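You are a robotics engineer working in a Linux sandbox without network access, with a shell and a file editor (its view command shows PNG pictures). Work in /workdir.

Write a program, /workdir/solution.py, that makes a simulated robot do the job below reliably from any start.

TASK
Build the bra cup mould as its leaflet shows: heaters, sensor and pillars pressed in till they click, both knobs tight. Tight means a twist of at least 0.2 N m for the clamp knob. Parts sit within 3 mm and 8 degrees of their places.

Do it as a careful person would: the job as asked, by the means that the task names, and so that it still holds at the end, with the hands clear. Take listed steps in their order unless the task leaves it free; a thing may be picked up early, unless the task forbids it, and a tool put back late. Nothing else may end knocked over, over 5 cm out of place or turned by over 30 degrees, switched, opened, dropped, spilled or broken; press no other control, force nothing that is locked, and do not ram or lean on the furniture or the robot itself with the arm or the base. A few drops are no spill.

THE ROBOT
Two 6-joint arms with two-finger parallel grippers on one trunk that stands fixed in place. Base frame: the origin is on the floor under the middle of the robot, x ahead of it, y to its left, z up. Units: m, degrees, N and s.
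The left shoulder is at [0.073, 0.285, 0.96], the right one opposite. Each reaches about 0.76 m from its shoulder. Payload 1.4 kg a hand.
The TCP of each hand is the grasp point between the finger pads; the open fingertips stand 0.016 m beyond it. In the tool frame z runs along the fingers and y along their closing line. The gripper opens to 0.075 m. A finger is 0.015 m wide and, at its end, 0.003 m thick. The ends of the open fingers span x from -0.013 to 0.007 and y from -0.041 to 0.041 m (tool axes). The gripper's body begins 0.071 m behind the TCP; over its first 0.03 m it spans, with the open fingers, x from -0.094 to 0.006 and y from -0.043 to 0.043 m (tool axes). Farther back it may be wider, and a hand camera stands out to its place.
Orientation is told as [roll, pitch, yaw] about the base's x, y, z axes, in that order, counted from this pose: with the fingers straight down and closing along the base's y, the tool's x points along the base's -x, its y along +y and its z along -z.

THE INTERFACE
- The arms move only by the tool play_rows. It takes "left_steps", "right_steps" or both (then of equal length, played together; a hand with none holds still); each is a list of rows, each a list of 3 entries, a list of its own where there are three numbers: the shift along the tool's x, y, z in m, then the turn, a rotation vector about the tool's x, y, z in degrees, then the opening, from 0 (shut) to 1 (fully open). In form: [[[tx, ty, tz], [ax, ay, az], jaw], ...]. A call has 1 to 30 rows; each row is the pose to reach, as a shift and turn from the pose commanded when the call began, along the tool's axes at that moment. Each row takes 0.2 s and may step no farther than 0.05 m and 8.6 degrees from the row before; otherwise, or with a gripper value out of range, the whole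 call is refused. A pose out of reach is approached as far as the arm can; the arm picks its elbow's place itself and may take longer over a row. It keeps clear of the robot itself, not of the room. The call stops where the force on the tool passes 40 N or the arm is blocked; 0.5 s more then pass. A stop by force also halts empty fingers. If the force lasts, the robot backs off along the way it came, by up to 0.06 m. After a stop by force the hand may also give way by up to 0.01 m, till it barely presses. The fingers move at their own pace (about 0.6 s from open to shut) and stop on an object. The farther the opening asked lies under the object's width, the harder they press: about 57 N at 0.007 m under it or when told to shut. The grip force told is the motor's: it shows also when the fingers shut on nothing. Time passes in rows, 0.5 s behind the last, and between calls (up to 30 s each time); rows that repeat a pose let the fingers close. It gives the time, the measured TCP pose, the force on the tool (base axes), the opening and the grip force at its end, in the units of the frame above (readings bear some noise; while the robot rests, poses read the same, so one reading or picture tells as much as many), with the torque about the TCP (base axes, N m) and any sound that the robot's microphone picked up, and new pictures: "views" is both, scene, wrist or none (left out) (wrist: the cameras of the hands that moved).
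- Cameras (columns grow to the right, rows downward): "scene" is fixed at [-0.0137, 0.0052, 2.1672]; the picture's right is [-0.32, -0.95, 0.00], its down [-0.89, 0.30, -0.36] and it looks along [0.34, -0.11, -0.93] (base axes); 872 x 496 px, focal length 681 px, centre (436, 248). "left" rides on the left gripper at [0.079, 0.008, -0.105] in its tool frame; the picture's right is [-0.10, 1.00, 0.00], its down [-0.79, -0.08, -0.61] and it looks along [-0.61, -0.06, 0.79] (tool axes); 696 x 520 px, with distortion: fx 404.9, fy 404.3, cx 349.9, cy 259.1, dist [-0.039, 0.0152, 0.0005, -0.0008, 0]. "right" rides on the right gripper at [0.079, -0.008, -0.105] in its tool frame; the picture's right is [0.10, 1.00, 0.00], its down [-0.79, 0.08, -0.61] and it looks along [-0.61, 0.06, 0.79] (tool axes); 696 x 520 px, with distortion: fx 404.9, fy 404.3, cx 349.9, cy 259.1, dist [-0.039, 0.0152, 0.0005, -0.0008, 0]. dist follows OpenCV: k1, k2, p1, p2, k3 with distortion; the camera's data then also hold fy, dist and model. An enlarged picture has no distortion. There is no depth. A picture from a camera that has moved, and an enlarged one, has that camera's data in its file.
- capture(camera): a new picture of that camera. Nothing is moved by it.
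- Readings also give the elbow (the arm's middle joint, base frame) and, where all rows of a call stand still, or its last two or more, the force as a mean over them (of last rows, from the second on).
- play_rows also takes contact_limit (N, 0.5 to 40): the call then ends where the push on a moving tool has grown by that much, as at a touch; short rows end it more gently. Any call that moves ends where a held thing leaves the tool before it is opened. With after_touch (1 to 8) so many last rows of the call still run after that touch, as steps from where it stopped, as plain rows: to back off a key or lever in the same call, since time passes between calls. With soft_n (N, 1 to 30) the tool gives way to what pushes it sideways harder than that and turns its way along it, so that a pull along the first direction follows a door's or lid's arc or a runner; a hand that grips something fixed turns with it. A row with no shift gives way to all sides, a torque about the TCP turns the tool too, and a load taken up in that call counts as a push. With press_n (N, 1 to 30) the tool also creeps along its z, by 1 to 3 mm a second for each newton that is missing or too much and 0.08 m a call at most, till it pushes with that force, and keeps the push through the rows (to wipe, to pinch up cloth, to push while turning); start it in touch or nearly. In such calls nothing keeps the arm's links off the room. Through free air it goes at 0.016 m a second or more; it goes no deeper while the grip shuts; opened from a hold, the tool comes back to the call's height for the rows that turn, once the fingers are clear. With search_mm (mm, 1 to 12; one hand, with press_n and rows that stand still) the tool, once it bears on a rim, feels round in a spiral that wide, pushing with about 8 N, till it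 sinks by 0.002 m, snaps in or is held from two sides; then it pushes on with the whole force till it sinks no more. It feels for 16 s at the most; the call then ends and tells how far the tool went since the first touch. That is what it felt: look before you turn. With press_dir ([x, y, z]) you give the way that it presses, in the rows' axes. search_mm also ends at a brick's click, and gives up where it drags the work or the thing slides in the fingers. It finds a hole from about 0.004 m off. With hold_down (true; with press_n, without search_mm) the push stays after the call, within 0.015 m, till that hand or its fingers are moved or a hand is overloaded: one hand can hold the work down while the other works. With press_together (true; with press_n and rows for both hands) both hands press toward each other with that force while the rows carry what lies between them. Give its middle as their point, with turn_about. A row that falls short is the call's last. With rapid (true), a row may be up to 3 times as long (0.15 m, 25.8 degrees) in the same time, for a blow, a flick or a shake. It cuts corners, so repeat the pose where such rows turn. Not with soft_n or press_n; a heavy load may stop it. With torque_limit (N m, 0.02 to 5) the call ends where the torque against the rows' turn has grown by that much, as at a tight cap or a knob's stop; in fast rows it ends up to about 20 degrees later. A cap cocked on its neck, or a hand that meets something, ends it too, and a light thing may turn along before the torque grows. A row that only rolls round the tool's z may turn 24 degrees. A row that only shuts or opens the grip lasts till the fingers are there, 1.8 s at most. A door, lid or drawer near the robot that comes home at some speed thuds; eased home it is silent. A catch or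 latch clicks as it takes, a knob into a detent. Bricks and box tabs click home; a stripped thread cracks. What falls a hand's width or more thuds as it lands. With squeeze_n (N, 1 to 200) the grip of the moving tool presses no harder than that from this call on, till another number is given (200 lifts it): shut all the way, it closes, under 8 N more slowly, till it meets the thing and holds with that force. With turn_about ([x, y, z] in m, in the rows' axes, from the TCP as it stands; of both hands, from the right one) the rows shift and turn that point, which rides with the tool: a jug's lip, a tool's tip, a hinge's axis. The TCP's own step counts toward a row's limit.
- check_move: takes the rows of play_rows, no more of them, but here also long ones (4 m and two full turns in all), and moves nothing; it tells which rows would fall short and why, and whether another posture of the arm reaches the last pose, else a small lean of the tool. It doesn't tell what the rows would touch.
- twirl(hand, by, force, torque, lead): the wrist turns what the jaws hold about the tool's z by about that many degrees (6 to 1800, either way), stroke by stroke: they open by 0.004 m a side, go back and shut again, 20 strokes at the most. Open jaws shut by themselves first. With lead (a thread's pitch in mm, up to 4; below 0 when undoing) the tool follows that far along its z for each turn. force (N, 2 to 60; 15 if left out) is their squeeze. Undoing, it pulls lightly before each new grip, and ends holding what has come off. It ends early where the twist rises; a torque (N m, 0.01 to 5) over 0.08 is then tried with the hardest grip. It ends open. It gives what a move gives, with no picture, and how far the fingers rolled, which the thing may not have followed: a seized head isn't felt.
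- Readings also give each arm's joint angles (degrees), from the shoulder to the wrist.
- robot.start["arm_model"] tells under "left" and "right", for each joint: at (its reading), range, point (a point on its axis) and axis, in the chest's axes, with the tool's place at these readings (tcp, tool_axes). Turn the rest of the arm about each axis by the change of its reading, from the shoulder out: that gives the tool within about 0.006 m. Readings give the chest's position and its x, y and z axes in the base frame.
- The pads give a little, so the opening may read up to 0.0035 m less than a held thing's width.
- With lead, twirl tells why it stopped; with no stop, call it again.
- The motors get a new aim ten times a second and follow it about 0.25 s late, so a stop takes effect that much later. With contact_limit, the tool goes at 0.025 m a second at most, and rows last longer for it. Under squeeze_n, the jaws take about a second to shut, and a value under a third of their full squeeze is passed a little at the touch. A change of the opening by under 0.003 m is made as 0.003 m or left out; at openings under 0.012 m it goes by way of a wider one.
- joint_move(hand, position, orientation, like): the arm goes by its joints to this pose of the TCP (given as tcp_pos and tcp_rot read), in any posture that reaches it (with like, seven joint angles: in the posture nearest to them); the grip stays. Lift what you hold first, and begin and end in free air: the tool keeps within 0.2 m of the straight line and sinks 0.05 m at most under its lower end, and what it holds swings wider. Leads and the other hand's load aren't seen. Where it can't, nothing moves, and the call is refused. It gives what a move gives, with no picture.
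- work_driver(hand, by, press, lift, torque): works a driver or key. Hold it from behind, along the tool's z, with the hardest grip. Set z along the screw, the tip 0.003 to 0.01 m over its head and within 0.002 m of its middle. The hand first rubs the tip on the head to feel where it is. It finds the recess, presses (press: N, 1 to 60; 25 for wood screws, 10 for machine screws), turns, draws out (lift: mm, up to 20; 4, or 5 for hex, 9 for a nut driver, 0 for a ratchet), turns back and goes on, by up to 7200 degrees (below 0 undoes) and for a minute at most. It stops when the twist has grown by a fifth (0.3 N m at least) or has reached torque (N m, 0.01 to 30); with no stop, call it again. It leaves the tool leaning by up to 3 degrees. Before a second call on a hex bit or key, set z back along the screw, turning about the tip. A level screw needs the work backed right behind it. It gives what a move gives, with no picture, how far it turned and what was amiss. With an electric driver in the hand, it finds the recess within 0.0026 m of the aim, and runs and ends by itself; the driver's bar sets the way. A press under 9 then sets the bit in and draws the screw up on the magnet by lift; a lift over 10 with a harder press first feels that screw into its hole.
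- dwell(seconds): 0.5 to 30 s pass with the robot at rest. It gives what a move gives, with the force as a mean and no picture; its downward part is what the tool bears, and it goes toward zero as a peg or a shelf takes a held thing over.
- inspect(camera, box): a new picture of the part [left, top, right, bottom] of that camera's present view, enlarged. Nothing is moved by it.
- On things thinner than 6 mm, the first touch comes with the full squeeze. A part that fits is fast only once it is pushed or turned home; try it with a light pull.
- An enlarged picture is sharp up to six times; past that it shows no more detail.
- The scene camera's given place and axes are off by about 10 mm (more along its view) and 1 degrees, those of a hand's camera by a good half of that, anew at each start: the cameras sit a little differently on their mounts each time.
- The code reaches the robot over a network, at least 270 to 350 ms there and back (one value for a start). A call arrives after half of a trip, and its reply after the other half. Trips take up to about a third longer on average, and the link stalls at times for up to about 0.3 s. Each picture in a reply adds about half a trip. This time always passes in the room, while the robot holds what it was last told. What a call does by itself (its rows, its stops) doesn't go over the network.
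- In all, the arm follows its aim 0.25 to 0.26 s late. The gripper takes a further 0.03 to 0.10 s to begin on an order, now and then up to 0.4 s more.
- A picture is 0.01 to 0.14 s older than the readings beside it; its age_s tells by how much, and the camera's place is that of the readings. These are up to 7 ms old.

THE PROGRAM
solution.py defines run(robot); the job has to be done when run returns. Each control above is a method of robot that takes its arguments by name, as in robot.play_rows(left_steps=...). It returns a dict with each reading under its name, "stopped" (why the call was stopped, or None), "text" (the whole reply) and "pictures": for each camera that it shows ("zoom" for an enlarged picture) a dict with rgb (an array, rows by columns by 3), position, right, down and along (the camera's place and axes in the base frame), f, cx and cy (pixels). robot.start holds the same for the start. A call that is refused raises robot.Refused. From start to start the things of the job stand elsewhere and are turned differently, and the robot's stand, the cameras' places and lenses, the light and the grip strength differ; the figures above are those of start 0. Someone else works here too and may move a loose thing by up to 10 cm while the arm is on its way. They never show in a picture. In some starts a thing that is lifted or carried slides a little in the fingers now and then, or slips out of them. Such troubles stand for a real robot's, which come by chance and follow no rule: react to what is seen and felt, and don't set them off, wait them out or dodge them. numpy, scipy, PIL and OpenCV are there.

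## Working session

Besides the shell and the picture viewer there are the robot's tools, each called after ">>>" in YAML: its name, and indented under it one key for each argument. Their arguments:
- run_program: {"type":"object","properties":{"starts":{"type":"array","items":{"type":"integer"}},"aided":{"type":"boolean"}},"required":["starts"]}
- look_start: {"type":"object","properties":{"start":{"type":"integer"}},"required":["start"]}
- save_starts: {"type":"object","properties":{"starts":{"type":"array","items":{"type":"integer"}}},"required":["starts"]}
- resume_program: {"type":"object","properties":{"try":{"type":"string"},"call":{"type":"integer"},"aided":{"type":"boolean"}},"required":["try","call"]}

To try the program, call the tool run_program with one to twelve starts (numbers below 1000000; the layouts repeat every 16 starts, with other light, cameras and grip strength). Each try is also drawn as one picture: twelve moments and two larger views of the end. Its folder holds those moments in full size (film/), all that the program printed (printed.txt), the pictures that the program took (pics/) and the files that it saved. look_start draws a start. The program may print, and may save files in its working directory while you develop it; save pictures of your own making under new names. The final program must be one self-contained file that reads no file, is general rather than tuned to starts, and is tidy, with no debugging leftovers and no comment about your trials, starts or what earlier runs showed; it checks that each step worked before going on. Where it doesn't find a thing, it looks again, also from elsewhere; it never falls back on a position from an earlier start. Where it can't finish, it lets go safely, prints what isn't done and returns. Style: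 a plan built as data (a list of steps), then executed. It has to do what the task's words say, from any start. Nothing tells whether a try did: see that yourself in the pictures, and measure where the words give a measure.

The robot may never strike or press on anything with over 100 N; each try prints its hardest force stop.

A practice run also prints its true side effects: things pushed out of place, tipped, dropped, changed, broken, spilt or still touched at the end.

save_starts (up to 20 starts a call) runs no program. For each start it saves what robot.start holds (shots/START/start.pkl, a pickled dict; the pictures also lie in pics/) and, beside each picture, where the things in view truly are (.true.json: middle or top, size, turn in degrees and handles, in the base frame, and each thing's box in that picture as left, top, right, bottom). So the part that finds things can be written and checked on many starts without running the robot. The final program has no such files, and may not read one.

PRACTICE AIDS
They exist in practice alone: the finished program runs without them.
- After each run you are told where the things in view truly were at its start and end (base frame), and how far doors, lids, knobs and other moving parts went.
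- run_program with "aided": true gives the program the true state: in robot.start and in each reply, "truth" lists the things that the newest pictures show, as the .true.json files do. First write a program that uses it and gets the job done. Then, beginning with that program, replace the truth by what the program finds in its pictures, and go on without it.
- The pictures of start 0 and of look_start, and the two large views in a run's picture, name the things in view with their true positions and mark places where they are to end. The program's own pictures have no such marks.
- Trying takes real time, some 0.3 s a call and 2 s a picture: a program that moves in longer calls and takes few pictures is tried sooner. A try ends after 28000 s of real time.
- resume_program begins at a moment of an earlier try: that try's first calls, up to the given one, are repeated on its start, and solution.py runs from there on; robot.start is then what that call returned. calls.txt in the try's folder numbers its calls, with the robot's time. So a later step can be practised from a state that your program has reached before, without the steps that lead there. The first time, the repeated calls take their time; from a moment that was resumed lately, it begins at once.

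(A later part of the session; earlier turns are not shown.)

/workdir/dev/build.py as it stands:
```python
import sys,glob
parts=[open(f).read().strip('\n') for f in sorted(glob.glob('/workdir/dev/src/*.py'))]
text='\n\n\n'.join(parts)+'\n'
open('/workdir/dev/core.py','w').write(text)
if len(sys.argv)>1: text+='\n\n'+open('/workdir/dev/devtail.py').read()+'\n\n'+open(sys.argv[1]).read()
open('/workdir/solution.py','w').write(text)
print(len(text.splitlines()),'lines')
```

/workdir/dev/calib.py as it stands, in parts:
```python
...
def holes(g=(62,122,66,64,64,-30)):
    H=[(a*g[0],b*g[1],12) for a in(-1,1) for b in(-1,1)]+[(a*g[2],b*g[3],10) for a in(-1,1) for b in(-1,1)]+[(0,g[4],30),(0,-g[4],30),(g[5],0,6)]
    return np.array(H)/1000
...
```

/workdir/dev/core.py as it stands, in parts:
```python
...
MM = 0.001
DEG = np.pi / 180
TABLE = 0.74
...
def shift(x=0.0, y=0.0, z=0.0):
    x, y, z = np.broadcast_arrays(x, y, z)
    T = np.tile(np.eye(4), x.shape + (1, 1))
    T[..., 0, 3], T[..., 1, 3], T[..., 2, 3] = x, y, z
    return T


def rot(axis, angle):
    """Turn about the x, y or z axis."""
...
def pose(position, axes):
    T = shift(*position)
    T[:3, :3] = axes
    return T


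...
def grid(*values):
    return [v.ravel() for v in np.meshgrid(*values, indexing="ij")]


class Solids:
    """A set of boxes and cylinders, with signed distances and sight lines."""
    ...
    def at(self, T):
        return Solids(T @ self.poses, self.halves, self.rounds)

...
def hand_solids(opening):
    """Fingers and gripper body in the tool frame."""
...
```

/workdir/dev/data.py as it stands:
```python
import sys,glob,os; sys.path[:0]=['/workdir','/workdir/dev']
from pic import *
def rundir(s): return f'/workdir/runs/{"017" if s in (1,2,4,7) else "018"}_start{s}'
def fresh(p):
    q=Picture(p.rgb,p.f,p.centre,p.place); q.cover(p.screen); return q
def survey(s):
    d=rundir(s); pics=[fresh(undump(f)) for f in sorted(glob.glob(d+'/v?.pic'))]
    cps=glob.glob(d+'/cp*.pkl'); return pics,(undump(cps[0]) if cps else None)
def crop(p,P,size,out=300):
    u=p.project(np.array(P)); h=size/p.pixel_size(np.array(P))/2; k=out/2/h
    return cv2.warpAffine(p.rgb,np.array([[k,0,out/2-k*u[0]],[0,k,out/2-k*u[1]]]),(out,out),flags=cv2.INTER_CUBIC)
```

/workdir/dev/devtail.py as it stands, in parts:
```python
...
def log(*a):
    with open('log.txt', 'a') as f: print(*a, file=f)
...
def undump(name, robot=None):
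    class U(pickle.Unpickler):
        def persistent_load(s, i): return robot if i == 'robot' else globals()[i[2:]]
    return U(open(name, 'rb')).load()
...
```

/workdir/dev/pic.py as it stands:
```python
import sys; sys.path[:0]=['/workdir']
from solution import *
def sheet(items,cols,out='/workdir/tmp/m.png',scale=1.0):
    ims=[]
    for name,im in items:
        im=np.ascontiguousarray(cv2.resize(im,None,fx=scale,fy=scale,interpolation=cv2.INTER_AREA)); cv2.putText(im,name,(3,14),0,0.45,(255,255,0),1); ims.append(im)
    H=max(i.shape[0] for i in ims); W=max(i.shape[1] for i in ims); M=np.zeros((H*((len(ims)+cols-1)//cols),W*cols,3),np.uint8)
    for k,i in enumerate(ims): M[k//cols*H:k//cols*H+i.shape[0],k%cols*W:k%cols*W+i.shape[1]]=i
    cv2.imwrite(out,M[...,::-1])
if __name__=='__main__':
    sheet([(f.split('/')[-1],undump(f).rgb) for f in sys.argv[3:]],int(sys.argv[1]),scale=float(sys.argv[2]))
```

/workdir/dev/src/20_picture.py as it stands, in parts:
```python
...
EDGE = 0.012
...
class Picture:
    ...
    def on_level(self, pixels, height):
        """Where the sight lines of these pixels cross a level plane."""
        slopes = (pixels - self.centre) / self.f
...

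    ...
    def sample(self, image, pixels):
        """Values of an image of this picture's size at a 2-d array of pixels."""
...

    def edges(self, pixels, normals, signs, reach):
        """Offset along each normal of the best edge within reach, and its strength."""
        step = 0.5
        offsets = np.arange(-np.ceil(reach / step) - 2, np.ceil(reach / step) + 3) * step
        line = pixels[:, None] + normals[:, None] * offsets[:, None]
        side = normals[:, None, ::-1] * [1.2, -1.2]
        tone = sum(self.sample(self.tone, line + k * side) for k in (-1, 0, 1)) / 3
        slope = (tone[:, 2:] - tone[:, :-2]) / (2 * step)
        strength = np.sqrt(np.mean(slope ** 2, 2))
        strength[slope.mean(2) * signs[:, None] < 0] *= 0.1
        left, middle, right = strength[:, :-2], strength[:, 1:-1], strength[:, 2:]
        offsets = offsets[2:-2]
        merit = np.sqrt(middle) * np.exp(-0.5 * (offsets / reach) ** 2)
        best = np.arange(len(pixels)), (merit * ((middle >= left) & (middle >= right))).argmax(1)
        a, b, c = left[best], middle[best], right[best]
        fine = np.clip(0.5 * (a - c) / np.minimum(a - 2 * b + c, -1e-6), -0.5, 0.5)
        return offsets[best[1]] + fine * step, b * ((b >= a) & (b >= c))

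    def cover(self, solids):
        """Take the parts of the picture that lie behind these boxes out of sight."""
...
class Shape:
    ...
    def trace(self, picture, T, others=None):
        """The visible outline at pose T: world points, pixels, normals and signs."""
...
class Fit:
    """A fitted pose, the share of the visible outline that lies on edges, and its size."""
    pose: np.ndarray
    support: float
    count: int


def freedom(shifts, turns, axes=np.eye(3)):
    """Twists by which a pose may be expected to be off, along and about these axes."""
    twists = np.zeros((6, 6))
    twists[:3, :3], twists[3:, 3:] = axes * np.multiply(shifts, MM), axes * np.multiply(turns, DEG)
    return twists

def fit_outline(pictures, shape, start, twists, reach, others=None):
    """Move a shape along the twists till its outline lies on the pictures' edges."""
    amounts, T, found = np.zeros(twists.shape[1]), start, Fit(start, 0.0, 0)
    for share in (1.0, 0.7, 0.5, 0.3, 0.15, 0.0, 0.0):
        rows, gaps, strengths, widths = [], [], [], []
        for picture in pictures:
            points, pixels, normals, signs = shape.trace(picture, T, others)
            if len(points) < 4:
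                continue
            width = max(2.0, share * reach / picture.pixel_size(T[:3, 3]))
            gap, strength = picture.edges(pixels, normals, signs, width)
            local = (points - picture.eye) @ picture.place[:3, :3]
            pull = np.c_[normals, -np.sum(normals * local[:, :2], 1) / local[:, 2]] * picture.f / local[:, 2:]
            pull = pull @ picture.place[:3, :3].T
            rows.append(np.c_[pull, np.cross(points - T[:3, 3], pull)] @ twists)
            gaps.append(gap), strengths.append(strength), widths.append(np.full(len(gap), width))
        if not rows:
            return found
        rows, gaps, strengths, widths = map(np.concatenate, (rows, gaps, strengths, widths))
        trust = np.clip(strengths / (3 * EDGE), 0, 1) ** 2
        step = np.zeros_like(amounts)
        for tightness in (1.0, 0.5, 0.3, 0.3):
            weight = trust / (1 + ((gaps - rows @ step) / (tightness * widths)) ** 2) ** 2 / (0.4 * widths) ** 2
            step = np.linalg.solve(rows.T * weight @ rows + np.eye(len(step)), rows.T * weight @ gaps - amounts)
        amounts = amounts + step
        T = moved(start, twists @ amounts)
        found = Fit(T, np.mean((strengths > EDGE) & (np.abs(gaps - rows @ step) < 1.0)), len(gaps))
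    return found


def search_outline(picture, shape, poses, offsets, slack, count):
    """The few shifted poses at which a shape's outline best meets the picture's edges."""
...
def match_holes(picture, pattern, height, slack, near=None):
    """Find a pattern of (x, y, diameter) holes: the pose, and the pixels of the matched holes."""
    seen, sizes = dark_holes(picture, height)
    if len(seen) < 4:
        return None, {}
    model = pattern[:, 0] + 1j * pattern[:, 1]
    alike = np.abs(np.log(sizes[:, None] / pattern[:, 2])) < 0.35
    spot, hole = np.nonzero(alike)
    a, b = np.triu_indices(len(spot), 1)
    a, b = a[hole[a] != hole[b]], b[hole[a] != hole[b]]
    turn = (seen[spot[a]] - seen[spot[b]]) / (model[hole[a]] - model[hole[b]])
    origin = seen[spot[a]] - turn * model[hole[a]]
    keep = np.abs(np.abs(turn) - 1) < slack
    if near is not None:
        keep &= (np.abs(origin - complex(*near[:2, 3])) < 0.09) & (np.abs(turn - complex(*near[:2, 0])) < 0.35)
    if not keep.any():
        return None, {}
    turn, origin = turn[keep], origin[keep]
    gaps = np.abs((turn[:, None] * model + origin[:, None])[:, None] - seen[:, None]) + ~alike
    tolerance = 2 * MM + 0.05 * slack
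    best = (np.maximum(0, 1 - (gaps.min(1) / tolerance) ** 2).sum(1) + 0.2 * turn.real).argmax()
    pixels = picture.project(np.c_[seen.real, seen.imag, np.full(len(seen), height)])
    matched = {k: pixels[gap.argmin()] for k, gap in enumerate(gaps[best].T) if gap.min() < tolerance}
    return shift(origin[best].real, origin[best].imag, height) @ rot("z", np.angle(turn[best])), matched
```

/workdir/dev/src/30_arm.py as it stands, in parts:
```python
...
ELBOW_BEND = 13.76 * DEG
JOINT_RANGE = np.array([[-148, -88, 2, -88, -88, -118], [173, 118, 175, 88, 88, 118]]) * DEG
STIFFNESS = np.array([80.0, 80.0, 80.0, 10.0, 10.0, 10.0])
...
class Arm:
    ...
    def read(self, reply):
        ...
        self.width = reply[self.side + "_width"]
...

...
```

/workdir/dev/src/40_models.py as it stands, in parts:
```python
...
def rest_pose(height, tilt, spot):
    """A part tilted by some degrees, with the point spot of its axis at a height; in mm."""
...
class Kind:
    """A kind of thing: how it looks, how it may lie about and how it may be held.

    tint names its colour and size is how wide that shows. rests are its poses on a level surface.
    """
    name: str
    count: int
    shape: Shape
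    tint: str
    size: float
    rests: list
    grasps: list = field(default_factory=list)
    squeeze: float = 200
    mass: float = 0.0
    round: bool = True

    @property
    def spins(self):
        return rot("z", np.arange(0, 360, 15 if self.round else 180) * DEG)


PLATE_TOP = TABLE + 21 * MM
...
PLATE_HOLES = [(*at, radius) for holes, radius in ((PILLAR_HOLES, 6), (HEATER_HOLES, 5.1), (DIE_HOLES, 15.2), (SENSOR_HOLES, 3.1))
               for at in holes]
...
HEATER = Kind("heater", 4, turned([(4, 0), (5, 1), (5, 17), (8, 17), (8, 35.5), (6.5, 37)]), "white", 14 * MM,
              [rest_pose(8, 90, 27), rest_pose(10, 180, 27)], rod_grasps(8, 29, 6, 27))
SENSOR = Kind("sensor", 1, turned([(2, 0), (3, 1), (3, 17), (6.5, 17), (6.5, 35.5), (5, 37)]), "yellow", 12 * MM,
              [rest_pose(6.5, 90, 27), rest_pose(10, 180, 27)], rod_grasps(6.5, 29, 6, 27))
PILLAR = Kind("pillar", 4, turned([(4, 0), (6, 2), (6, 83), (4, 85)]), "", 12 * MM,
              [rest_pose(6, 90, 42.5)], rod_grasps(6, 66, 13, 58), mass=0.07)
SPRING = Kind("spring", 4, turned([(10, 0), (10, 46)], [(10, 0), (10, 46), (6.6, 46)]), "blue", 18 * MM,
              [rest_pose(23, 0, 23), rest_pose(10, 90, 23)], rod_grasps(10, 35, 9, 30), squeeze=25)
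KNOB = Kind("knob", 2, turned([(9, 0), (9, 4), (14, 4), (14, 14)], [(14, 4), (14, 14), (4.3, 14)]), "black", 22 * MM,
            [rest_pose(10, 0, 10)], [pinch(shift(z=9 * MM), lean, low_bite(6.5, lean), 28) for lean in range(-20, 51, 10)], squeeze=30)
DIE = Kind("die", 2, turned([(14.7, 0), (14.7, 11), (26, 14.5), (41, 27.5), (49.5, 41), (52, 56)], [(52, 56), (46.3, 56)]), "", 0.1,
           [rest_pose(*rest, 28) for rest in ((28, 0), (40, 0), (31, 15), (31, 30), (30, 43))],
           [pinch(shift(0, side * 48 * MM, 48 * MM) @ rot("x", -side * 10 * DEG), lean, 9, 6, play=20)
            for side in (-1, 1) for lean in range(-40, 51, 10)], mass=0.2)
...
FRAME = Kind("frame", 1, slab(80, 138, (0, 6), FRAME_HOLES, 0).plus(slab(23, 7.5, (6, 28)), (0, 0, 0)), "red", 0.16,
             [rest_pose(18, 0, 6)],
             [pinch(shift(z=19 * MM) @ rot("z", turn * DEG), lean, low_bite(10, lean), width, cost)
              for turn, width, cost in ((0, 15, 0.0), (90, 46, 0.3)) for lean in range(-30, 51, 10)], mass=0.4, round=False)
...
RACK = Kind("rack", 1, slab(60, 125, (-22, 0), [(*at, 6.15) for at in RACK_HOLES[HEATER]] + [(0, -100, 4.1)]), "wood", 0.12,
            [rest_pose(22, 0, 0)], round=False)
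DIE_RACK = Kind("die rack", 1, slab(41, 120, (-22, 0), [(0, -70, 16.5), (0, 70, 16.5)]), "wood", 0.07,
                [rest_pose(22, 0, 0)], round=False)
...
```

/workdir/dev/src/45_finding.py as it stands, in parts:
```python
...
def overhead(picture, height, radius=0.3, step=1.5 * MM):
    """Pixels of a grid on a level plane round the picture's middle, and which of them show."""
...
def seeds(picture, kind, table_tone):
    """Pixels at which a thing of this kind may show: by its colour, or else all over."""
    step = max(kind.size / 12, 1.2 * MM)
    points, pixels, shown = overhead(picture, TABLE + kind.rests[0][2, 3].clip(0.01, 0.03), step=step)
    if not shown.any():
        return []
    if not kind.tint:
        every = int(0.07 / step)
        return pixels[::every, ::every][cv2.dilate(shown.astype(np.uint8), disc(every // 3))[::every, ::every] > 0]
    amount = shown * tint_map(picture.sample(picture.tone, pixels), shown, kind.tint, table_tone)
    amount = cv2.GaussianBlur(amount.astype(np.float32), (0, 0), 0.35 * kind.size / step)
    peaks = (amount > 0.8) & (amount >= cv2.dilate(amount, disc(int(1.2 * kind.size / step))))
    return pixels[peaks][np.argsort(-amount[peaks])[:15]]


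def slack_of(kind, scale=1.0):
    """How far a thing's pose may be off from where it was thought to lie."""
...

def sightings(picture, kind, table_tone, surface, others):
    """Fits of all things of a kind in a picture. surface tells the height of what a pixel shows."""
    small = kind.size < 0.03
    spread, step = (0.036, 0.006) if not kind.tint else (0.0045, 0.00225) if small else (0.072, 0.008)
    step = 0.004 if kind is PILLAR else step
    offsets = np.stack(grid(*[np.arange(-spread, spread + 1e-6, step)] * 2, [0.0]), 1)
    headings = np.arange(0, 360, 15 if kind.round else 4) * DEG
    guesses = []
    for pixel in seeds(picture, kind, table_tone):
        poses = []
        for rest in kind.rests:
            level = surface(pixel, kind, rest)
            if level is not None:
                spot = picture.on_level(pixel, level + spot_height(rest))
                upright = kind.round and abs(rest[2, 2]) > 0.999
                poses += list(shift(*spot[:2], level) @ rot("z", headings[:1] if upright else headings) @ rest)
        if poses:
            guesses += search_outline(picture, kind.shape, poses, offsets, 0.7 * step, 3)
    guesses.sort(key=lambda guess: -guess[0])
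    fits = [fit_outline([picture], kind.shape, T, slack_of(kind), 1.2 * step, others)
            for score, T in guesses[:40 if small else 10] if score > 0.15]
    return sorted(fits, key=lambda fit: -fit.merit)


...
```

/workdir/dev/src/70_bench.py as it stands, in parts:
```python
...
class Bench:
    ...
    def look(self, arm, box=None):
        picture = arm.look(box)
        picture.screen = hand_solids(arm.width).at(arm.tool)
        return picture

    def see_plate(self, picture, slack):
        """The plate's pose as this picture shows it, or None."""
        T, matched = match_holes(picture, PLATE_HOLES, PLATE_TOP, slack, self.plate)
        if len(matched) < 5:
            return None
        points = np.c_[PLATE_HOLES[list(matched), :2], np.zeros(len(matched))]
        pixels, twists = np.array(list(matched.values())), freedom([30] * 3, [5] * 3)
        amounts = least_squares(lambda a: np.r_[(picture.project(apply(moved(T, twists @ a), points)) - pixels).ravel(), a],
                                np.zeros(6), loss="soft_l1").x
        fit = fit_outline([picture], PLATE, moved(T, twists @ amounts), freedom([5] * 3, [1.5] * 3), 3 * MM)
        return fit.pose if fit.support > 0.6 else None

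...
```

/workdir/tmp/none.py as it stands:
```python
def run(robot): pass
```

View /workdir/tmp/m.png

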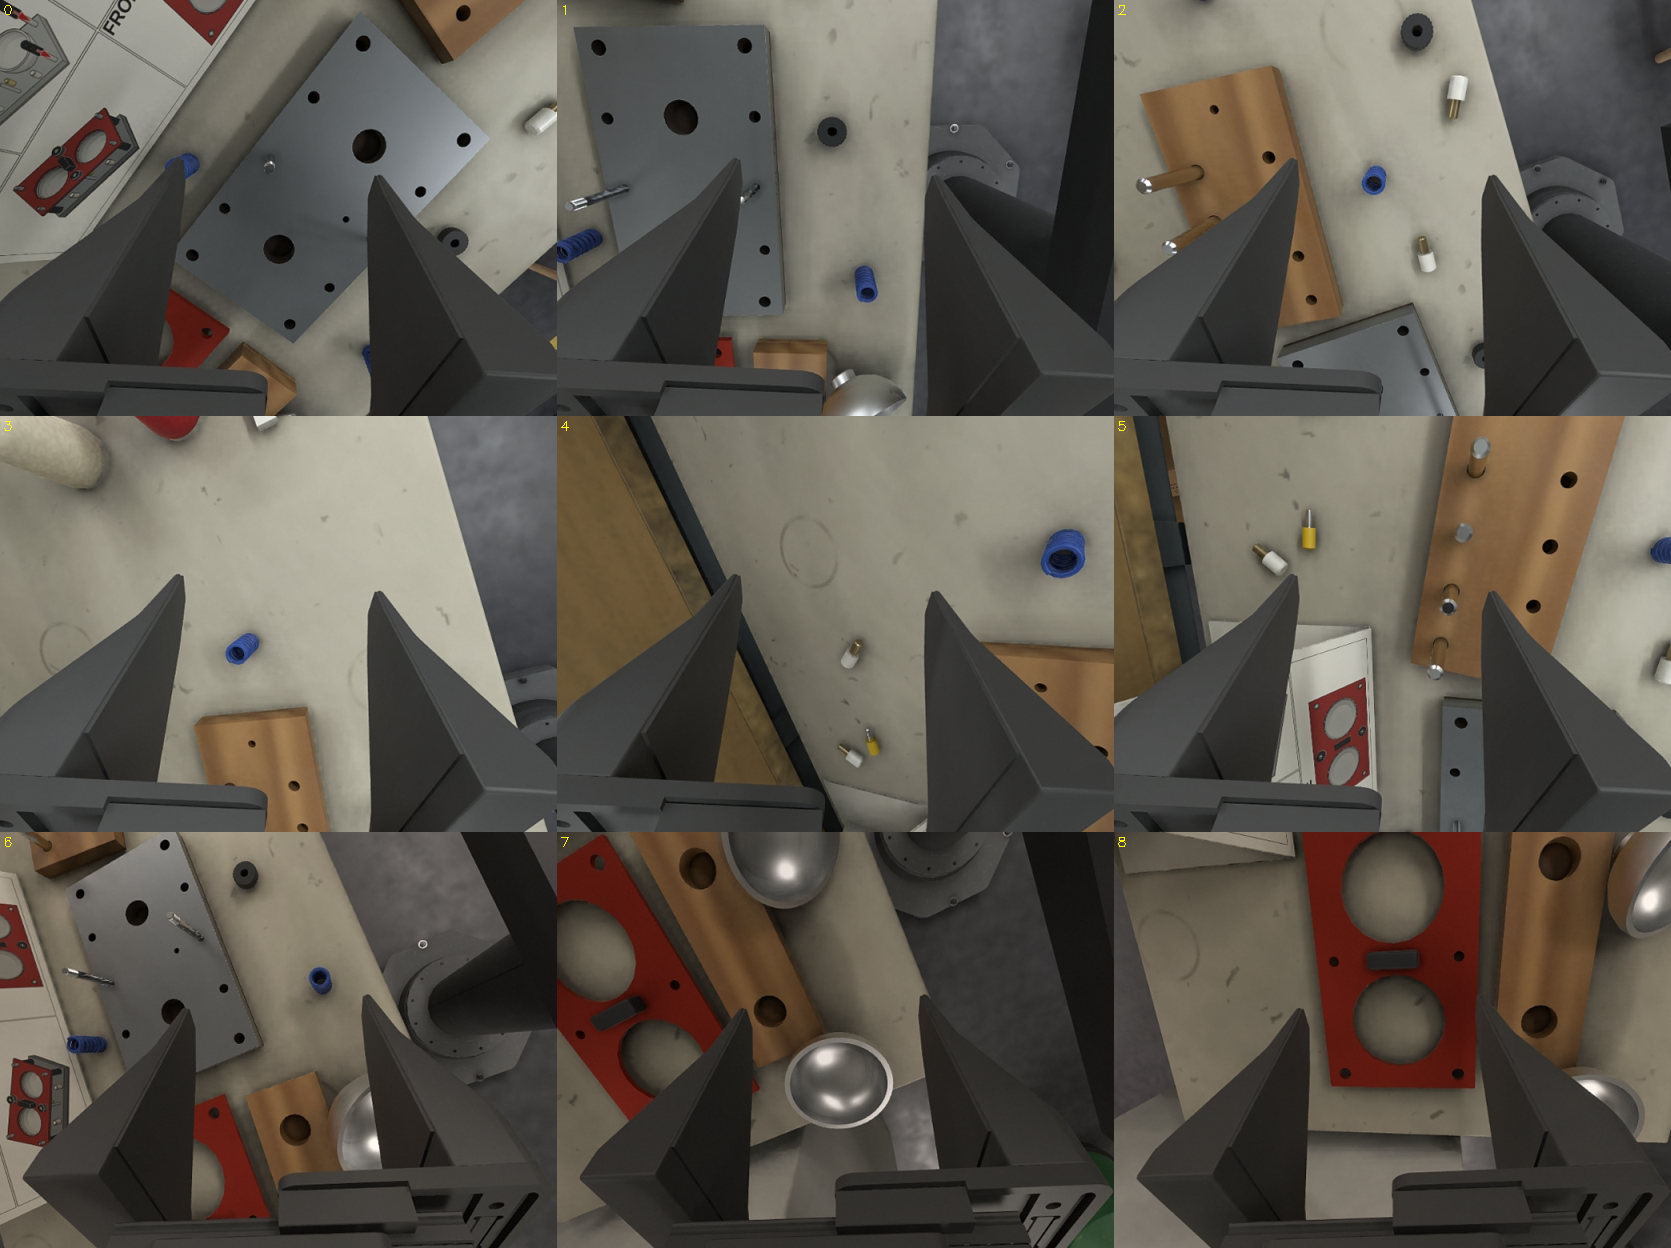

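```bash
cd /workdir; python3 - <<'EOF'
import re
def sub(f,a,b,n=1):
    s=open(f).read(); assert s.count(a)>=1,(f,a); open(f,'w').write(s.replace(a,b))
P='dev/src/20_picture.py'; M='dev/src/40_models.py'; F='dev/src/45_finding.py'; Bn='dev/src/70_bench.py'
sub(P,'''    count: int


def freedom''','''    count: int

    @property
    def merit(self):
        return self.support ** 2 * self.count ** 0.25


def freedom''')
sub(P,'''    """Find a pattern of (x, y, diameter) holes: the pose, and the pixels of the matched holes."""''','''    """Find a pattern of (x, y, radius) holes: the pose, and the pixels of the matched holes."""''')
sub(P,"np.log(sizes[:, None] / pattern[:, 2])","np.log(sizes[:, None] / 2 / pattern[:, 2])")
sub(M,'''    tint names its colour and size is how wide that shows. rests are its poses on a level surface.''','''    tint names its colour and size is how wide that shows. rests tell its poses on a level surface.''')
s=open(M).read()
s=s.replace("[rest_pose(8, 90, 27), rest_pose(10, 180, 27)]","[(8, 90, 27), (10, 180, 27)]").replace("[rest_pose(6.5, 90, 27), rest_pose(10, 180, 27)]","[(6.5, 90, 27), (10, 180, 27)]")
s=s.replace("[rest_pose(6, 90, 42.5)]","[(6, 90, 42.5)]").replace("[rest_pose(23, 0, 23), rest_pose(10, 90, 23)]","[(23, 0, 23), (10, 90, 23)]").replace("[rest_pose(10, 0, 10)]","[(10, 0, 10)]")
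s=s.replace("[rest_pose(*rest, 28) for rest in ((28, 0), (40, 0), (31, 15), (31, 30), (30, 43))]","[(28, 0, 28), (40, 0, 28), (31, 15, 28), (31, 30, 28), (30, 43, 28)]").replace("[rest_pose(18, 0, 6)]","[(18, 0, 6)]").replace("[rest_pose(22, 0, 0)]","[(22, 0, 0)]")
open(M,'w').write(s)
sub(F,"TABLE + kind.rests[0][2, 3].clip(0.01, 0.03), step=step","TABLE + kind.rests[0][0] * MM, step=step")
s=open(F).read()
s=s[:s.index('def sightings')]+'''def sightings(picture, kind, table_tone, surface, others):
    """Fits of all things of a kind in a picture. surface tells the height of what a pixel shows."""
    small = kind.size < 0.03
    spread, step = (0.036, 0.006) if not kind.tint else (0.0045, 0.00225) if small else (0.072, 0.008)
    step = 0.004 if kind is PILLAR else step
    offsets = np.stack(grid(*[np.arange(-spread, spread + 1e-6, step)] * 2, [0.0]), 1)
    headings = np.arange(0, 360, 15 if kind.round else 4) * DEG
    guesses = []
    for pixel in seeds(picture, kind, table_tone):
        level = surface(pixel) if small else TABLE
        poses = []
        for rest in kind.rests:
            spot = picture.on_level(pixel, level + rest[0] * MM)
            upright = kind.round and rest[1] % 180 == 0
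            poses += list(shift(*spot[:2], level) @ rot("z", headings[:1] if upright else headings) @ rest_pose(*rest))
        guesses += search_outline(picture, kind.shape, poses, offsets, 0.7 * step, 3)
    guesses.sort(key=lambda guess: -guess[0])
    fits = [fit_outline([picture], kind.shape, T, slack_of(kind), 1.2 * step, others)
            for score, T in guesses[:40 if small else 10] if score > 0.15]
    return sorted(fits, key=lambda fit: -fit.merit)
'''
open(F,'w').write(s)
sub(Bn,"T, matched = match_holes(picture, PLATE_HOLES, PLATE_TOP, slack, self.plate)","holes = np.multiply(PLATE_HOLES, MM)\n        T, matched = match_holes(picture, holes, PLATE_TOP, slack, self.plate)")
sub(Bn,"np.c_[PLATE_HOLES[list(matched), :2]","np.c_[holes[list(matched), :2]")
sub(Bn,"picture.screen = hand_solids(arm.width).at(arm.tool)","picture.cover(hand_solids(arm.width).at(arm.tool))")
sub('dev/src/30_arm.py',"[[-148, -88, 2, -88, -88, -118], [173, 118, 175, 88, 88, 118]]","[[-146, -86.8, 4, -86.8, -86.8, -116.8], [171, 116.8, 174, 86.8, 86.8, 116.8]]")
EOF
python3 dev/build.py tmp/none.py
cat > dev/det1.py <<'EOF'
import sys; sys.path[:0]=['/workdir/dev']
from data import *
NAMES={'heater cartridge':HEATER,'heat sensor':SENSOR,'die spring':SPRING,'cup die':DIE,'clamp frame':FRAME,'guide pillar':PILLAR}
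MID={HEATER:18.5,SENSOR:18.5,SPRING:23,DIE:28,FRAME:14,PILLAR:42.5,KNOB:7,RACK:0,DIE_RACK:0}
def truth(s):
    import json
    return undump(rundir(s)+'/truths.pkl')[-1]
def table_tone(p):
    points,pixels,shown=overhead(p,TABLE,step=0.004)
    tone=p.sample(p.tone,pixels)[shown]
    r,g,b=tone.T
    k=(abs(r-g)<0.12)&(g-b>0.0)&(g-b<0.25)&(g>np.percentile(g,50))
    return np.median(tone[k],0)
if __name__=='__main__':
    s=int(sys.argv[1]); kinds=[globals()[k] for k in sys.argv[2:]]
    pics,B=survey(s); tr=truth(s); ims=[]
    for i,p in enumerate(pics):
        tt=table_tone(p); im=p.rgb.copy()
        for kind in kinds:
            t0=time.time(); fits=sightings(p,kind,tt,lambda px:TABLE,Solids()); kept=[]
            for f in fits:
                c=(f.pose@shift(z=MID[kind]*MM))[:3,3]
                if f.support>0.45 and all(np.linalg.norm(c-k)>max(kind.size*0.7,0.02) for k in kept):
                    kept.append(c)
                    ds=[np.array(t['centre'])-c for t in tr if NAMES.get(t['name']) is kind]
                    d=min(ds,key=np.linalg.norm)/MM if ds else np.zeros(3)
                    print(i,kind.name,'sup %.2f n %d'%(f.support,f.count),c/MM,'d',d.round(0),'tilt %.0f'%(np.arccos(f.pose[2,2])/DEG),'t %.1f'%(time.time()-t0))
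                    for u in kind.shape.trace(p,f.pose)[1]: cv2.circle(im,tuple(int(v) for v in u*8),6,(0,255,0) if f.support>0.7 else (255,0,255),-1,cv2.LINE_AA,3)
        ims.append((str(i),im))
    sheet(ims,3,scale=0.8)
EOF
time python3 dev/det1.py 0 HEATER SENSOR SPRING KNOB DIE FRAME RACK DIE_RACK
```

```text
1106 lines
0 heater sup 0.90 n 60 [ 374.19 -368.39  747.43] d [ 3. -8.  1.] tilt 90 t 0.8
0 heater sup 0.50 n 120 [ 650.34 -214.52  747.62] d [  98. -250.    0.] tilt 91 t 0.8
0 heater sup 0.52 n 87 [656.1  -16.81 747.85] d [-279. -359.    0.] tilt 90 t 0.8
0 heater sup 0.50 n 86 [766.8  -88.4  748.08] d [ -19. -377.   -0.] tilt 89 t 0.8
0 heater sup 0.46 n 114 [667.03 -75.08 748.18] d [  81. -390.   -0.] tilt 90 t 0.8
0 heater sup 0.47 n 95 [ 760.37 -139.1   747.94] d [ -12. -326.    0.] tilt 90 t 0.8
0 heater sup 0.47 n 94 [674.19 -26.29 748.08] d [  74. -439.   -0.] tilt 90 t 0.8
0 heater sup 0.46 n 91 [650.77 -54.45 747.84] d [  97. -411.    0.] tilt 91 t 0.8
0 spring sup 0.83 n 72 [ 601.27 -119.36  762.91] d [  7. -10.   0.] tilt 1 t 0.1
0 knob sup 0.64 n 78 [ 482.78 -242.46  747.1 ] d [0. 0. 0.] tilt 0 t 0.1
0 knob sup 0.54 n 74 [ 481.46 -108.89  747.03] d [0. 0. 0.] tilt 0 t 0.1
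0 die sup 0.67 n 129 [ 326.66 -288.08  769.35] d [  9. 345.   1.] tilt 46 t 3.8
1 heater sup 0.48 n 103 [ 183.92 -171.86  748.42] d [ 193. -204.   -0.] tilt 90 t 0.4
1 heater sup 0.48 n 85 [ 600.59 -159.97  748.06] d [-224. -216.   -0.] tilt 90 t 0.4
1 spring sup 0.85 n 87 [316.77 -77.35 763.27] d [ 6. -7. -0.] tilt 3 t 0.1
1 spring sup 0.68 n 72 [ 596.19 -120.79  762.69] d [12. -8.  0.] tilt 0 t 0.1
1 knob sup 0.94 n 62 [ 350.76 -226.72  746.06] d [0. 0. 0.] tilt 1 t 0.0
1 knob sup 0.58 n 79 [ 489.78 -238.37  747.04] d [0. 0. 0.] tilt 0 t 0.0
2 heater sup 0.90 n 88 [ 375.76 -368.57  747.25] d [ 1. -7.  1.] tilt 91 t 0.7
2 heater sup 0.86 n 106 [ 300.88 -504.7   747.94] d [-1. -6.  0.] tilt 89 t 0.7
2 spring sup 0.97 n 95 [ 395.25 -461.53  762.85] d [ 1. -8.  0.] tilt 1 t 0.1
2 knob sup 0.88 n 81 [ 316.93 -568.19  746.15] d [0. 0. 0.] tilt 1 t 0.0
2 rack sup 0.76 n 236 [ 522.29 -469.47  761.39] d [0. 0. 0.] tilt 0 t 0.6
3 heater sup 0.46 n 65 [ 573.28 -929.98  748.  ] d [105. 317.   0.] tilt 91 t 0.3
3 spring sup 0.97 n 90 [ 476.17 -666.41  763.21] d [ -0. -10.  -0.] tilt 2 t 0.1
3 die sup 0.47 n 117 [ 550.44 -908.63  770.75] d [-214.  966.   -1.] tilt 34 t 3.5
4 heater sup 0.85 n 89 [ 677.4  -600.87  747.7 ] d [  1. -12.   0.] tilt 90 t 0.4
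4 heater sup 0.80 n 85 [ 744.73 -452.88  748.1 ] d [  3. -12.  -0.] tilt 91 t 0.4
4 heater sup 0.50 n 111 [ 470.54 -655.18  747.82] d [207.  42.   0.] tilt 91 t 0.4
4 sensor sup 0.86 n 76 [ 700.57 -480.    746.32] d [  2. -12.  -0.] tilt 90 t 0.1
4 spring sup 0.91 n 141 [ 476.48 -666.77  763.72] d [-0. -9. -1.] tilt 1 t 0.1
4 die sup 0.84 n 229 [ 796.12 -574.74  769.75] d [-460.  632.    0.] tilt 31 t 4.8
4 die sup 0.84 n 229 [ 860.51 -753.86  771.93] d [-525.  811.   -2.] tilt 26 t 4.9
4 die sup 0.82 n 227 [ 796.51 -849.57  772.68] d [-461.  907.   -3.] tilt 31 t 4.9
4 die sup 0.81 n 240 [ 791.88 -772.49  774.51] d [-456.  829.   -5.] tilt 31 t 4.9
4 die sup 0.75 n 113 [ 861.48 -895.23  772.96] d [-525.  952.   -3.] tilt 27 t 4.9
4 rack sup 0.52 n 188 [ 880.   -821.47  761.92] d [0. 0. 0.] tilt 0 t 0.8
4 die rack sup 0.53 n 182 [ 910.84 -828.21  760.29] d [0. 0. 0.] tilt 1 t 1.0
5 heater sup 0.88 n 81 [ 745.63 -452.22  747.65] d [  2. -13.   0.] tilt 90 t 0.8
5 heater sup 0.75 n 121 [ 545.05 -540.68  757.87] d [133. -72. -10.] tilt 179 t 0.8
5 heater sup 0.52 n 93 [ 573.3  -356.79  747.85] d [-196.  -19.    0.] tilt 90 t 0.8
5 heater sup 0.49 n 98 [ 648.99 -263.94  747.98] d [  99. -201.    0.] tilt 90 t 0.8
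5 heater sup 0.48 n 94 [ 401.39 -470.86  748.31] d [-24.  95.  -0.] tilt 89 t 0.8
5 heater sup 0.48 n 94 [ 570.28 -336.3   748.15] d [-193.  -40.   -0.] tilt 90 t 0.8
5 sensor sup 0.77 n 103 [ 701.19 -480.33  746.31] d [  2. -12.  -0.] tilt 90 t 0.1
5 die sup 0.82 n 248 [ 811.17 -493.68  770.8 ] d [-475.  551.   -1.] tilt 43 t 4.2
5 die sup 0.71 n 244 [ 804.96 -397.12  775.05] d [-469.  454.   -5.] tilt 43 t 4.2
5 rack sup 0.70 n 149 [ 512.86 -519.94  761.16] d [0. 0. 0.] tilt 0 t 0.9
6 heater sup 0.66 n 79 [ 638.78 -117.84  747.9 ] d [ 109. -347.    0.] tilt 90 t 0.7
6 heater sup 0.52 n 66 [660.4  -83.89 747.79] d [  88. -381.    0.] tilt 90 t 0.7
6 heater sup 0.47 n 88 [442.09 -12.38 748.01] d [ -65. -364.   -0.] tilt 90 t 0.7
6 heater sup 0.46 n 89 [322.28  48.32 748.16] d [  55. -424.   -0.] tilt 89 t 0.7
6 spring sup 0.98 n 84 [319.07 -76.21 763.18] d [ 4. -8. -0.] tilt 1 t 0.1
6 spring sup 0.76 n 72 [ 606.   -117.47  763.06] d [  2. -12.  -0.] tilt 1 t 0.1
6 knob sup 0.92 n 65 [ 353.86 -228.04  746.21] d [0. 0. 0.] tilt 1 t 0.1
6 knob sup 0.57 n 63 [ 493.92 -245.42  747.06] d [0. 0. 0.] tilt 0 t 0.1
6 knob sup 0.52 n 64 [ 491.01 -115.04  746.83] d [0. 0. 0.] tilt 0 t 0.1
6 die sup 0.61 n 236 [ 585.02 -161.87  771.63] d [-249.  219.   -2.] tilt 43 t 4.3
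6 die sup 0.58 n 238 [597.8  -88.76 766.82] d [-262.  146.    3.] tilt 45 t 4.3
6 die sup 0.54 n 235 [ 587.64 -267.99  772.87] d [-252.  325.   -3.] tilt 41 t 4.3
6 rack sup 0.47 n 93 [ 527.92 -372.33  762.11] d [0. 0. 0.] tilt 0 t 1.0
6 die rack sup 0.51 n 103 [ 509.48 -353.43  762.25] d [0. 0. 0.] tilt 0 t 0.6
7 heater sup 0.50 n 58 [459.64   1.53 747.71] d [ -83. -378.    0.] tilt 90 t 0.7
7 heater sup 0.46 n 105 [336.51  97.05 748.06] d [  40. -473.   -0.] tilt 90 t 0.7
7 heater sup 0.46 n 72 [402.57 333.36 748.1 ] d [ -26. -709.   -0.] tilt 90 t 0.7
7 knob sup 0.51 n 75 [348.27 131.26 747.16] d [0. 0. 0.] tilt 0 t 0.0
7 die sup 0.97 n 202 [364.14 283.03 768.89] d [13. -9.  0.] tilt 7 t 3.5
7 die sup 0.79 n 202 [564.04 170.83 771.39] d [-187.  103.   -2.] tilt 45 t 3.5
7 die sup 0.70 n 107 [324.19  65.25 767.35] d [12. -8.  3.] tilt 42 t 3.5
7 frame sup 0.65 n 392 [540.81 138.71 763.69] d [  9. -14.   2.] tilt 0 t 0.7
7 die rack sup 0.65 n 198 [401.19 129.19 761.05] d [0. 0. 0.] tilt 0 t 0.6
8 heater sup 0.51 n 115 [317.45  99.05 748.21] d [  60. -475.   -0.] tilt 89 t 0.7
8 heater sup 0.50 n 48 [645.63  17.81 747.78] d [-269. -394.    0.] tilt 90 t 0.7
8 knob sup 0.57 n 74 [401.38 198.53 746.77] d [0. 0. 0.] tilt 0 t 0.0
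8 die sup 0.80 n 240 [768.32 226.57 769.85] d [-391.   47.   -1.] tilt 45 t 4.2
8 die sup 0.80 n 244 [769.4  148.74 770.23] d [-392.  125.   -1.] tilt 45 t 4.2
8 frame sup 0.83 n 395 [542.05 134.62 764.59] d [  8. -10.   1.] tilt 0 t 0.8
8 die rack sup 0.51 n 203 [401.38 126.41 762.04] d [0. 0. 0.] tilt 0 t 0.3
real	0m55.128s
user	0m54.470s
sys	0m0.586s
```

```bash
cd /workdir; python3 - <<'EOF'
def sub(f,a,b,n=1):
    s=open(f).read(); assert s.count(a)>=1,(f,a); open(f,'w').write(s.replace(a,b))
P='dev/src/20_picture.py'
sub(P,'''        return offsets[best[1]] + fine * step, b * ((b >= a) & (b >= c))
''','''        gaps = offsets[best[1]] + fine * step
        found = (pixels + normals * gaps[:, None])[:, None] + side * np.array([-2, -1, 0, 1, 2])[:, None]
        tone = self.sample(self.tone, found)
        ripple = np.sqrt(np.mean((tone[:, 2:] - tone[:, :-2]) ** 2, (1, 2))) / 2.4
        return gaps, np.maximum(b - 1.5 * ripple, 0) * ((b >= a) & (b >= c))
''')
sub(P,"np.mean((strengths > EDGE) &","np.mean((strengths > 0.6 * EDGE) &")
s=open('dev/det1.py').read()
s=s.replace("f.support>0.45","f.support>0.4")
open('dev/det1.py','w').write(s)
EOF
python3 dev/build.py tmp/none.py;  python3 dev/det1.py 0 HEATER SENSOR SPRING KNOB DIE FRAME RACK DIE_RACK
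```

```text
1110 lines
0 heater sup 0.74 n 58 [ 374.12 -368.44  747.41] d [ 3. -8.  1.] tilt 90 t 0.8
0 heater sup 0.48 n 88 [766.8  -88.43 748.06] d [ -19. -377.   -0.] tilt 90 t 0.8
0 heater sup 0.41 n 120 [ 650.36 -214.52  747.61] d [  98. -250.    0.] tilt 91 t 0.8
0 spring sup 0.78 n 72 [ 601.31 -119.42  762.9 ] d [  7. -10.   0.] tilt 1 t 0.1
0 knob sup 0.53 n 78 [ 482.77 -242.48  747.07] d [0. 0. 0.] tilt 0 t 0.1
0 knob sup 0.45 n 74 [ 480.62 -109.16  747.  ] d [0. 0. 0.] tilt 0 t 0.1
0 die sup 0.66 n 125 [ 326.78 -289.63  769.42] d [  9. 347.   1.] tilt 46 t 3.4
1 spring sup 0.84 n 87 [316.78 -77.36 763.24] d [ 6. -7. -0.] tilt 3 t 0.1
1 spring sup 0.67 n 72 [ 596.11 -120.8   762.68] d [12. -8.  0.] tilt 0 t 0.1
1 knob sup 0.94 n 62 [ 350.76 -226.72  746.06] d [0. 0. 0.] tilt 1 t 0.0
1 knob sup 0.43 n 79 [ 489.87 -240.55  747.12] d [0. 0. 0.] tilt 0 t 0.0
2 heater sup 0.74 n 106 [ 300.87 -504.7   748.02] d [-1. -6. -0.] tilt 89 t 0.7
2 heater sup 0.70 n 88 [ 375.81 -368.67  747.35] d [ 1. -7.  1.] tilt 91 t 0.7
2 heater sup 0.41 n 108 [ 595.97 -519.58  747.81] d [ 82. -93.   0.] tilt 89 t 0.7
2 spring sup 0.96 n 95 [ 395.22 -461.57  762.93] d [ 1. -8.  0.] tilt 1 t 0.1
2 knob sup 0.88 n 81 [ 316.92 -568.2   746.14] d [0. 0. 0.] tilt 1 t 0.0
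2 rack sup 0.75 n 236 [ 522.29 -469.46  761.4 ] d [0. 0. 0.] tilt 0 t 0.5
3 spring sup 0.91 n 90 [ 476.08 -666.45  763.2 ] d [ -0. -10.  -0.] tilt 2 t 0.1
4 heater sup 0.73 n 89 [ 677.39 -600.89  747.71] d [  1. -12.   0.] tilt 90 t 0.4
4 heater sup 0.58 n 79 [ 744.96 -452.7   748.2 ] d [  3. -12.  -0.] tilt 91 t 0.4
4 sensor sup 0.66 n 76 [ 700.89 -479.5   746.06] d [  2. -12.  -0.] tilt 90 t 0.1
4 spring sup 0.89 n 141 [ 476.47 -666.81  763.82] d [-0. -9. -1.] tilt 1 t 0.1
4 die sup 0.83 n 229 [ 795.35 -571.21  770.16] d [-459.  628.   -0.] tilt 31 t 4.6
4 die sup 0.83 n 229 [ 860.51 -753.7   771.93] d [-525.  811.   -2.] tilt 26 t 4.6
4 die sup 0.81 n 230 [ 797.22 -849.43  772.26] d [-461.  906.   -2.] tilt 31 t 4.6
4 die sup 0.68 n 115 [ 861.92 -894.2   772.76] d [-526.  951.   -3.] tilt 26 t 4.6
4 rack sup 0.45 n 190 [ 879.39 -818.95  762.24] d [0. 0. 0.] tilt 0 t 0.7
4 die rack sup 0.47 n 182 [ 910.69 -829.47  760.38] d [0. 0. 0.] tilt 1 t 0.9
5 heater sup 0.77 n 81 [ 745.65 -452.19  747.55] d [  2. -13.   0.] tilt 90 t 0.8
5 heater sup 0.70 n 121 [ 544.99 -540.65  758.  ] d [133. -72. -10.] tilt 178 t 0.8
5 sensor sup 0.48 n 104 [ 701.57 -480.45  746.36] d [  1. -12.  -0.] tilt 90 t 0.1
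5 die sup 0.79 n 248 [ 813.46 -497.14  768.71] d [-477.  554.    1.] tilt 43 t 3.8
5 die sup 0.68 n 244 [ 805.81 -396.67  774.25] d [-470.  454.   -4.] tilt 43 t 3.8
5 rack sup 0.62 n 151 [ 512.95 -519.4   761.21] d [0. 0. 0.] tilt 0 t 0.8
6 heater sup 0.42 n 79 [ 638.69 -118.08  747.91] d [ 109. -347.    0.] tilt 90 t 0.7
6 spring sup 0.98 n 84 [319.07 -76.21 763.18] d [ 4. -8. -0.] tilt 1 t 0.1
6 spring sup 0.67 n 72 [ 606.08 -117.41  763.12] d [  2. -12.  -0.] tilt 1 t 0.1
6 knob sup 0.92 n 65 [ 353.85 -228.05  746.21] d [0. 0. 0.] tilt 1 t 0.1
6 knob sup 0.45 n 64 [ 491.11 -115.09  746.81] d [0. 0. 0.] tilt 0 t 0.1
6 knob sup 0.43 n 63 [ 493.75 -245.53  747.09] d [0. 0. 0.] tilt 0 t 0.1
6 die sup 0.55 n 238 [597.83 -88.34 767.2 ] d [-262.  145.    3.] tilt 45 t 4.3
6 die sup 0.55 n 236 [ 584.29 -162.34  772.47] d [-248.  219.   -2.] tilt 43 t 4.3
6 die sup 0.50 n 233 [ 588.25 -269.08  772.3 ] d [-252.  326.   -2.] tilt 41 t 4.3
6 rack sup 0.43 n 98 [ 517.22 -373.52  760.89] d [0. 0. 0.] tilt 0 t 1.0
6 die rack sup 0.44 n 103 [ 509.67 -353.58  762.05] d [0. 0. 0.] tilt 0 t 0.6
7 die sup 0.97 n 202 [364.2  283.04 768.84] d [13. -9.  0.] tilt 7 t 3.6
7 die sup 0.77 n 204 [565.23 171.06 770.19] d [-188.  103.   -1.] tilt 45 t 3.6
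7 die sup 0.67 n 107 [324.09  65.27 767.32] d [12. -8.  3.] tilt 42 t 3.6
7 frame sup 0.64 n 392 [540.85 138.71 763.66] d [  9. -14.   2.] tilt 0 t 0.7
7 die rack sup 0.62 n 198 [401.17 129.18 761.09] d [0. 0. 0.] tilt 0 t 0.5
8 heater sup 0.44 n 48 [645.64  18.09 747.86] d [-269. -394.    0.] tilt 90 t 0.7
8 knob sup 0.53 n 74 [401.34 198.55 746.87] d [0. 0. 0.] tilt 0 t 0.0
8 die sup 0.80 n 240 [768.48 226.12 769.71] d [-391.   48.   -1.] tilt 45 t 4.3
8 die sup 0.79 n 244 [769.2  147.73 770.44] d [-392.  126.   -1.] tilt 45 t 4.3
8 die sup 0.42 n 152 [551.89  69.36 768.33] d [-216.  -12.    2.] tilt 43 t 4.3
8 frame sup 0.82 n 395 [542.05 134.63 764.58] d [  8. -10.   1.] tilt 0 t 0.8
8 die rack sup 0.48 n 203 [401.38 126.42 762.05] d [0. 0. 0.] tilt 0 t 0.3
```

```bash
cd /workdir; python3 - <<'EOF'
import sys; sys.path[:0]=['/workdir/dev']
from data import *
ims=[]
for s in (0,1,2,3,4,6,7,8,9,10,11,12,13,14,15):
    pics,B=survey(s); ims.append((str(s),pics[0].rgb))
sheet(ims,4,scale=0.6)
EOF
```

```text
(no output)
```

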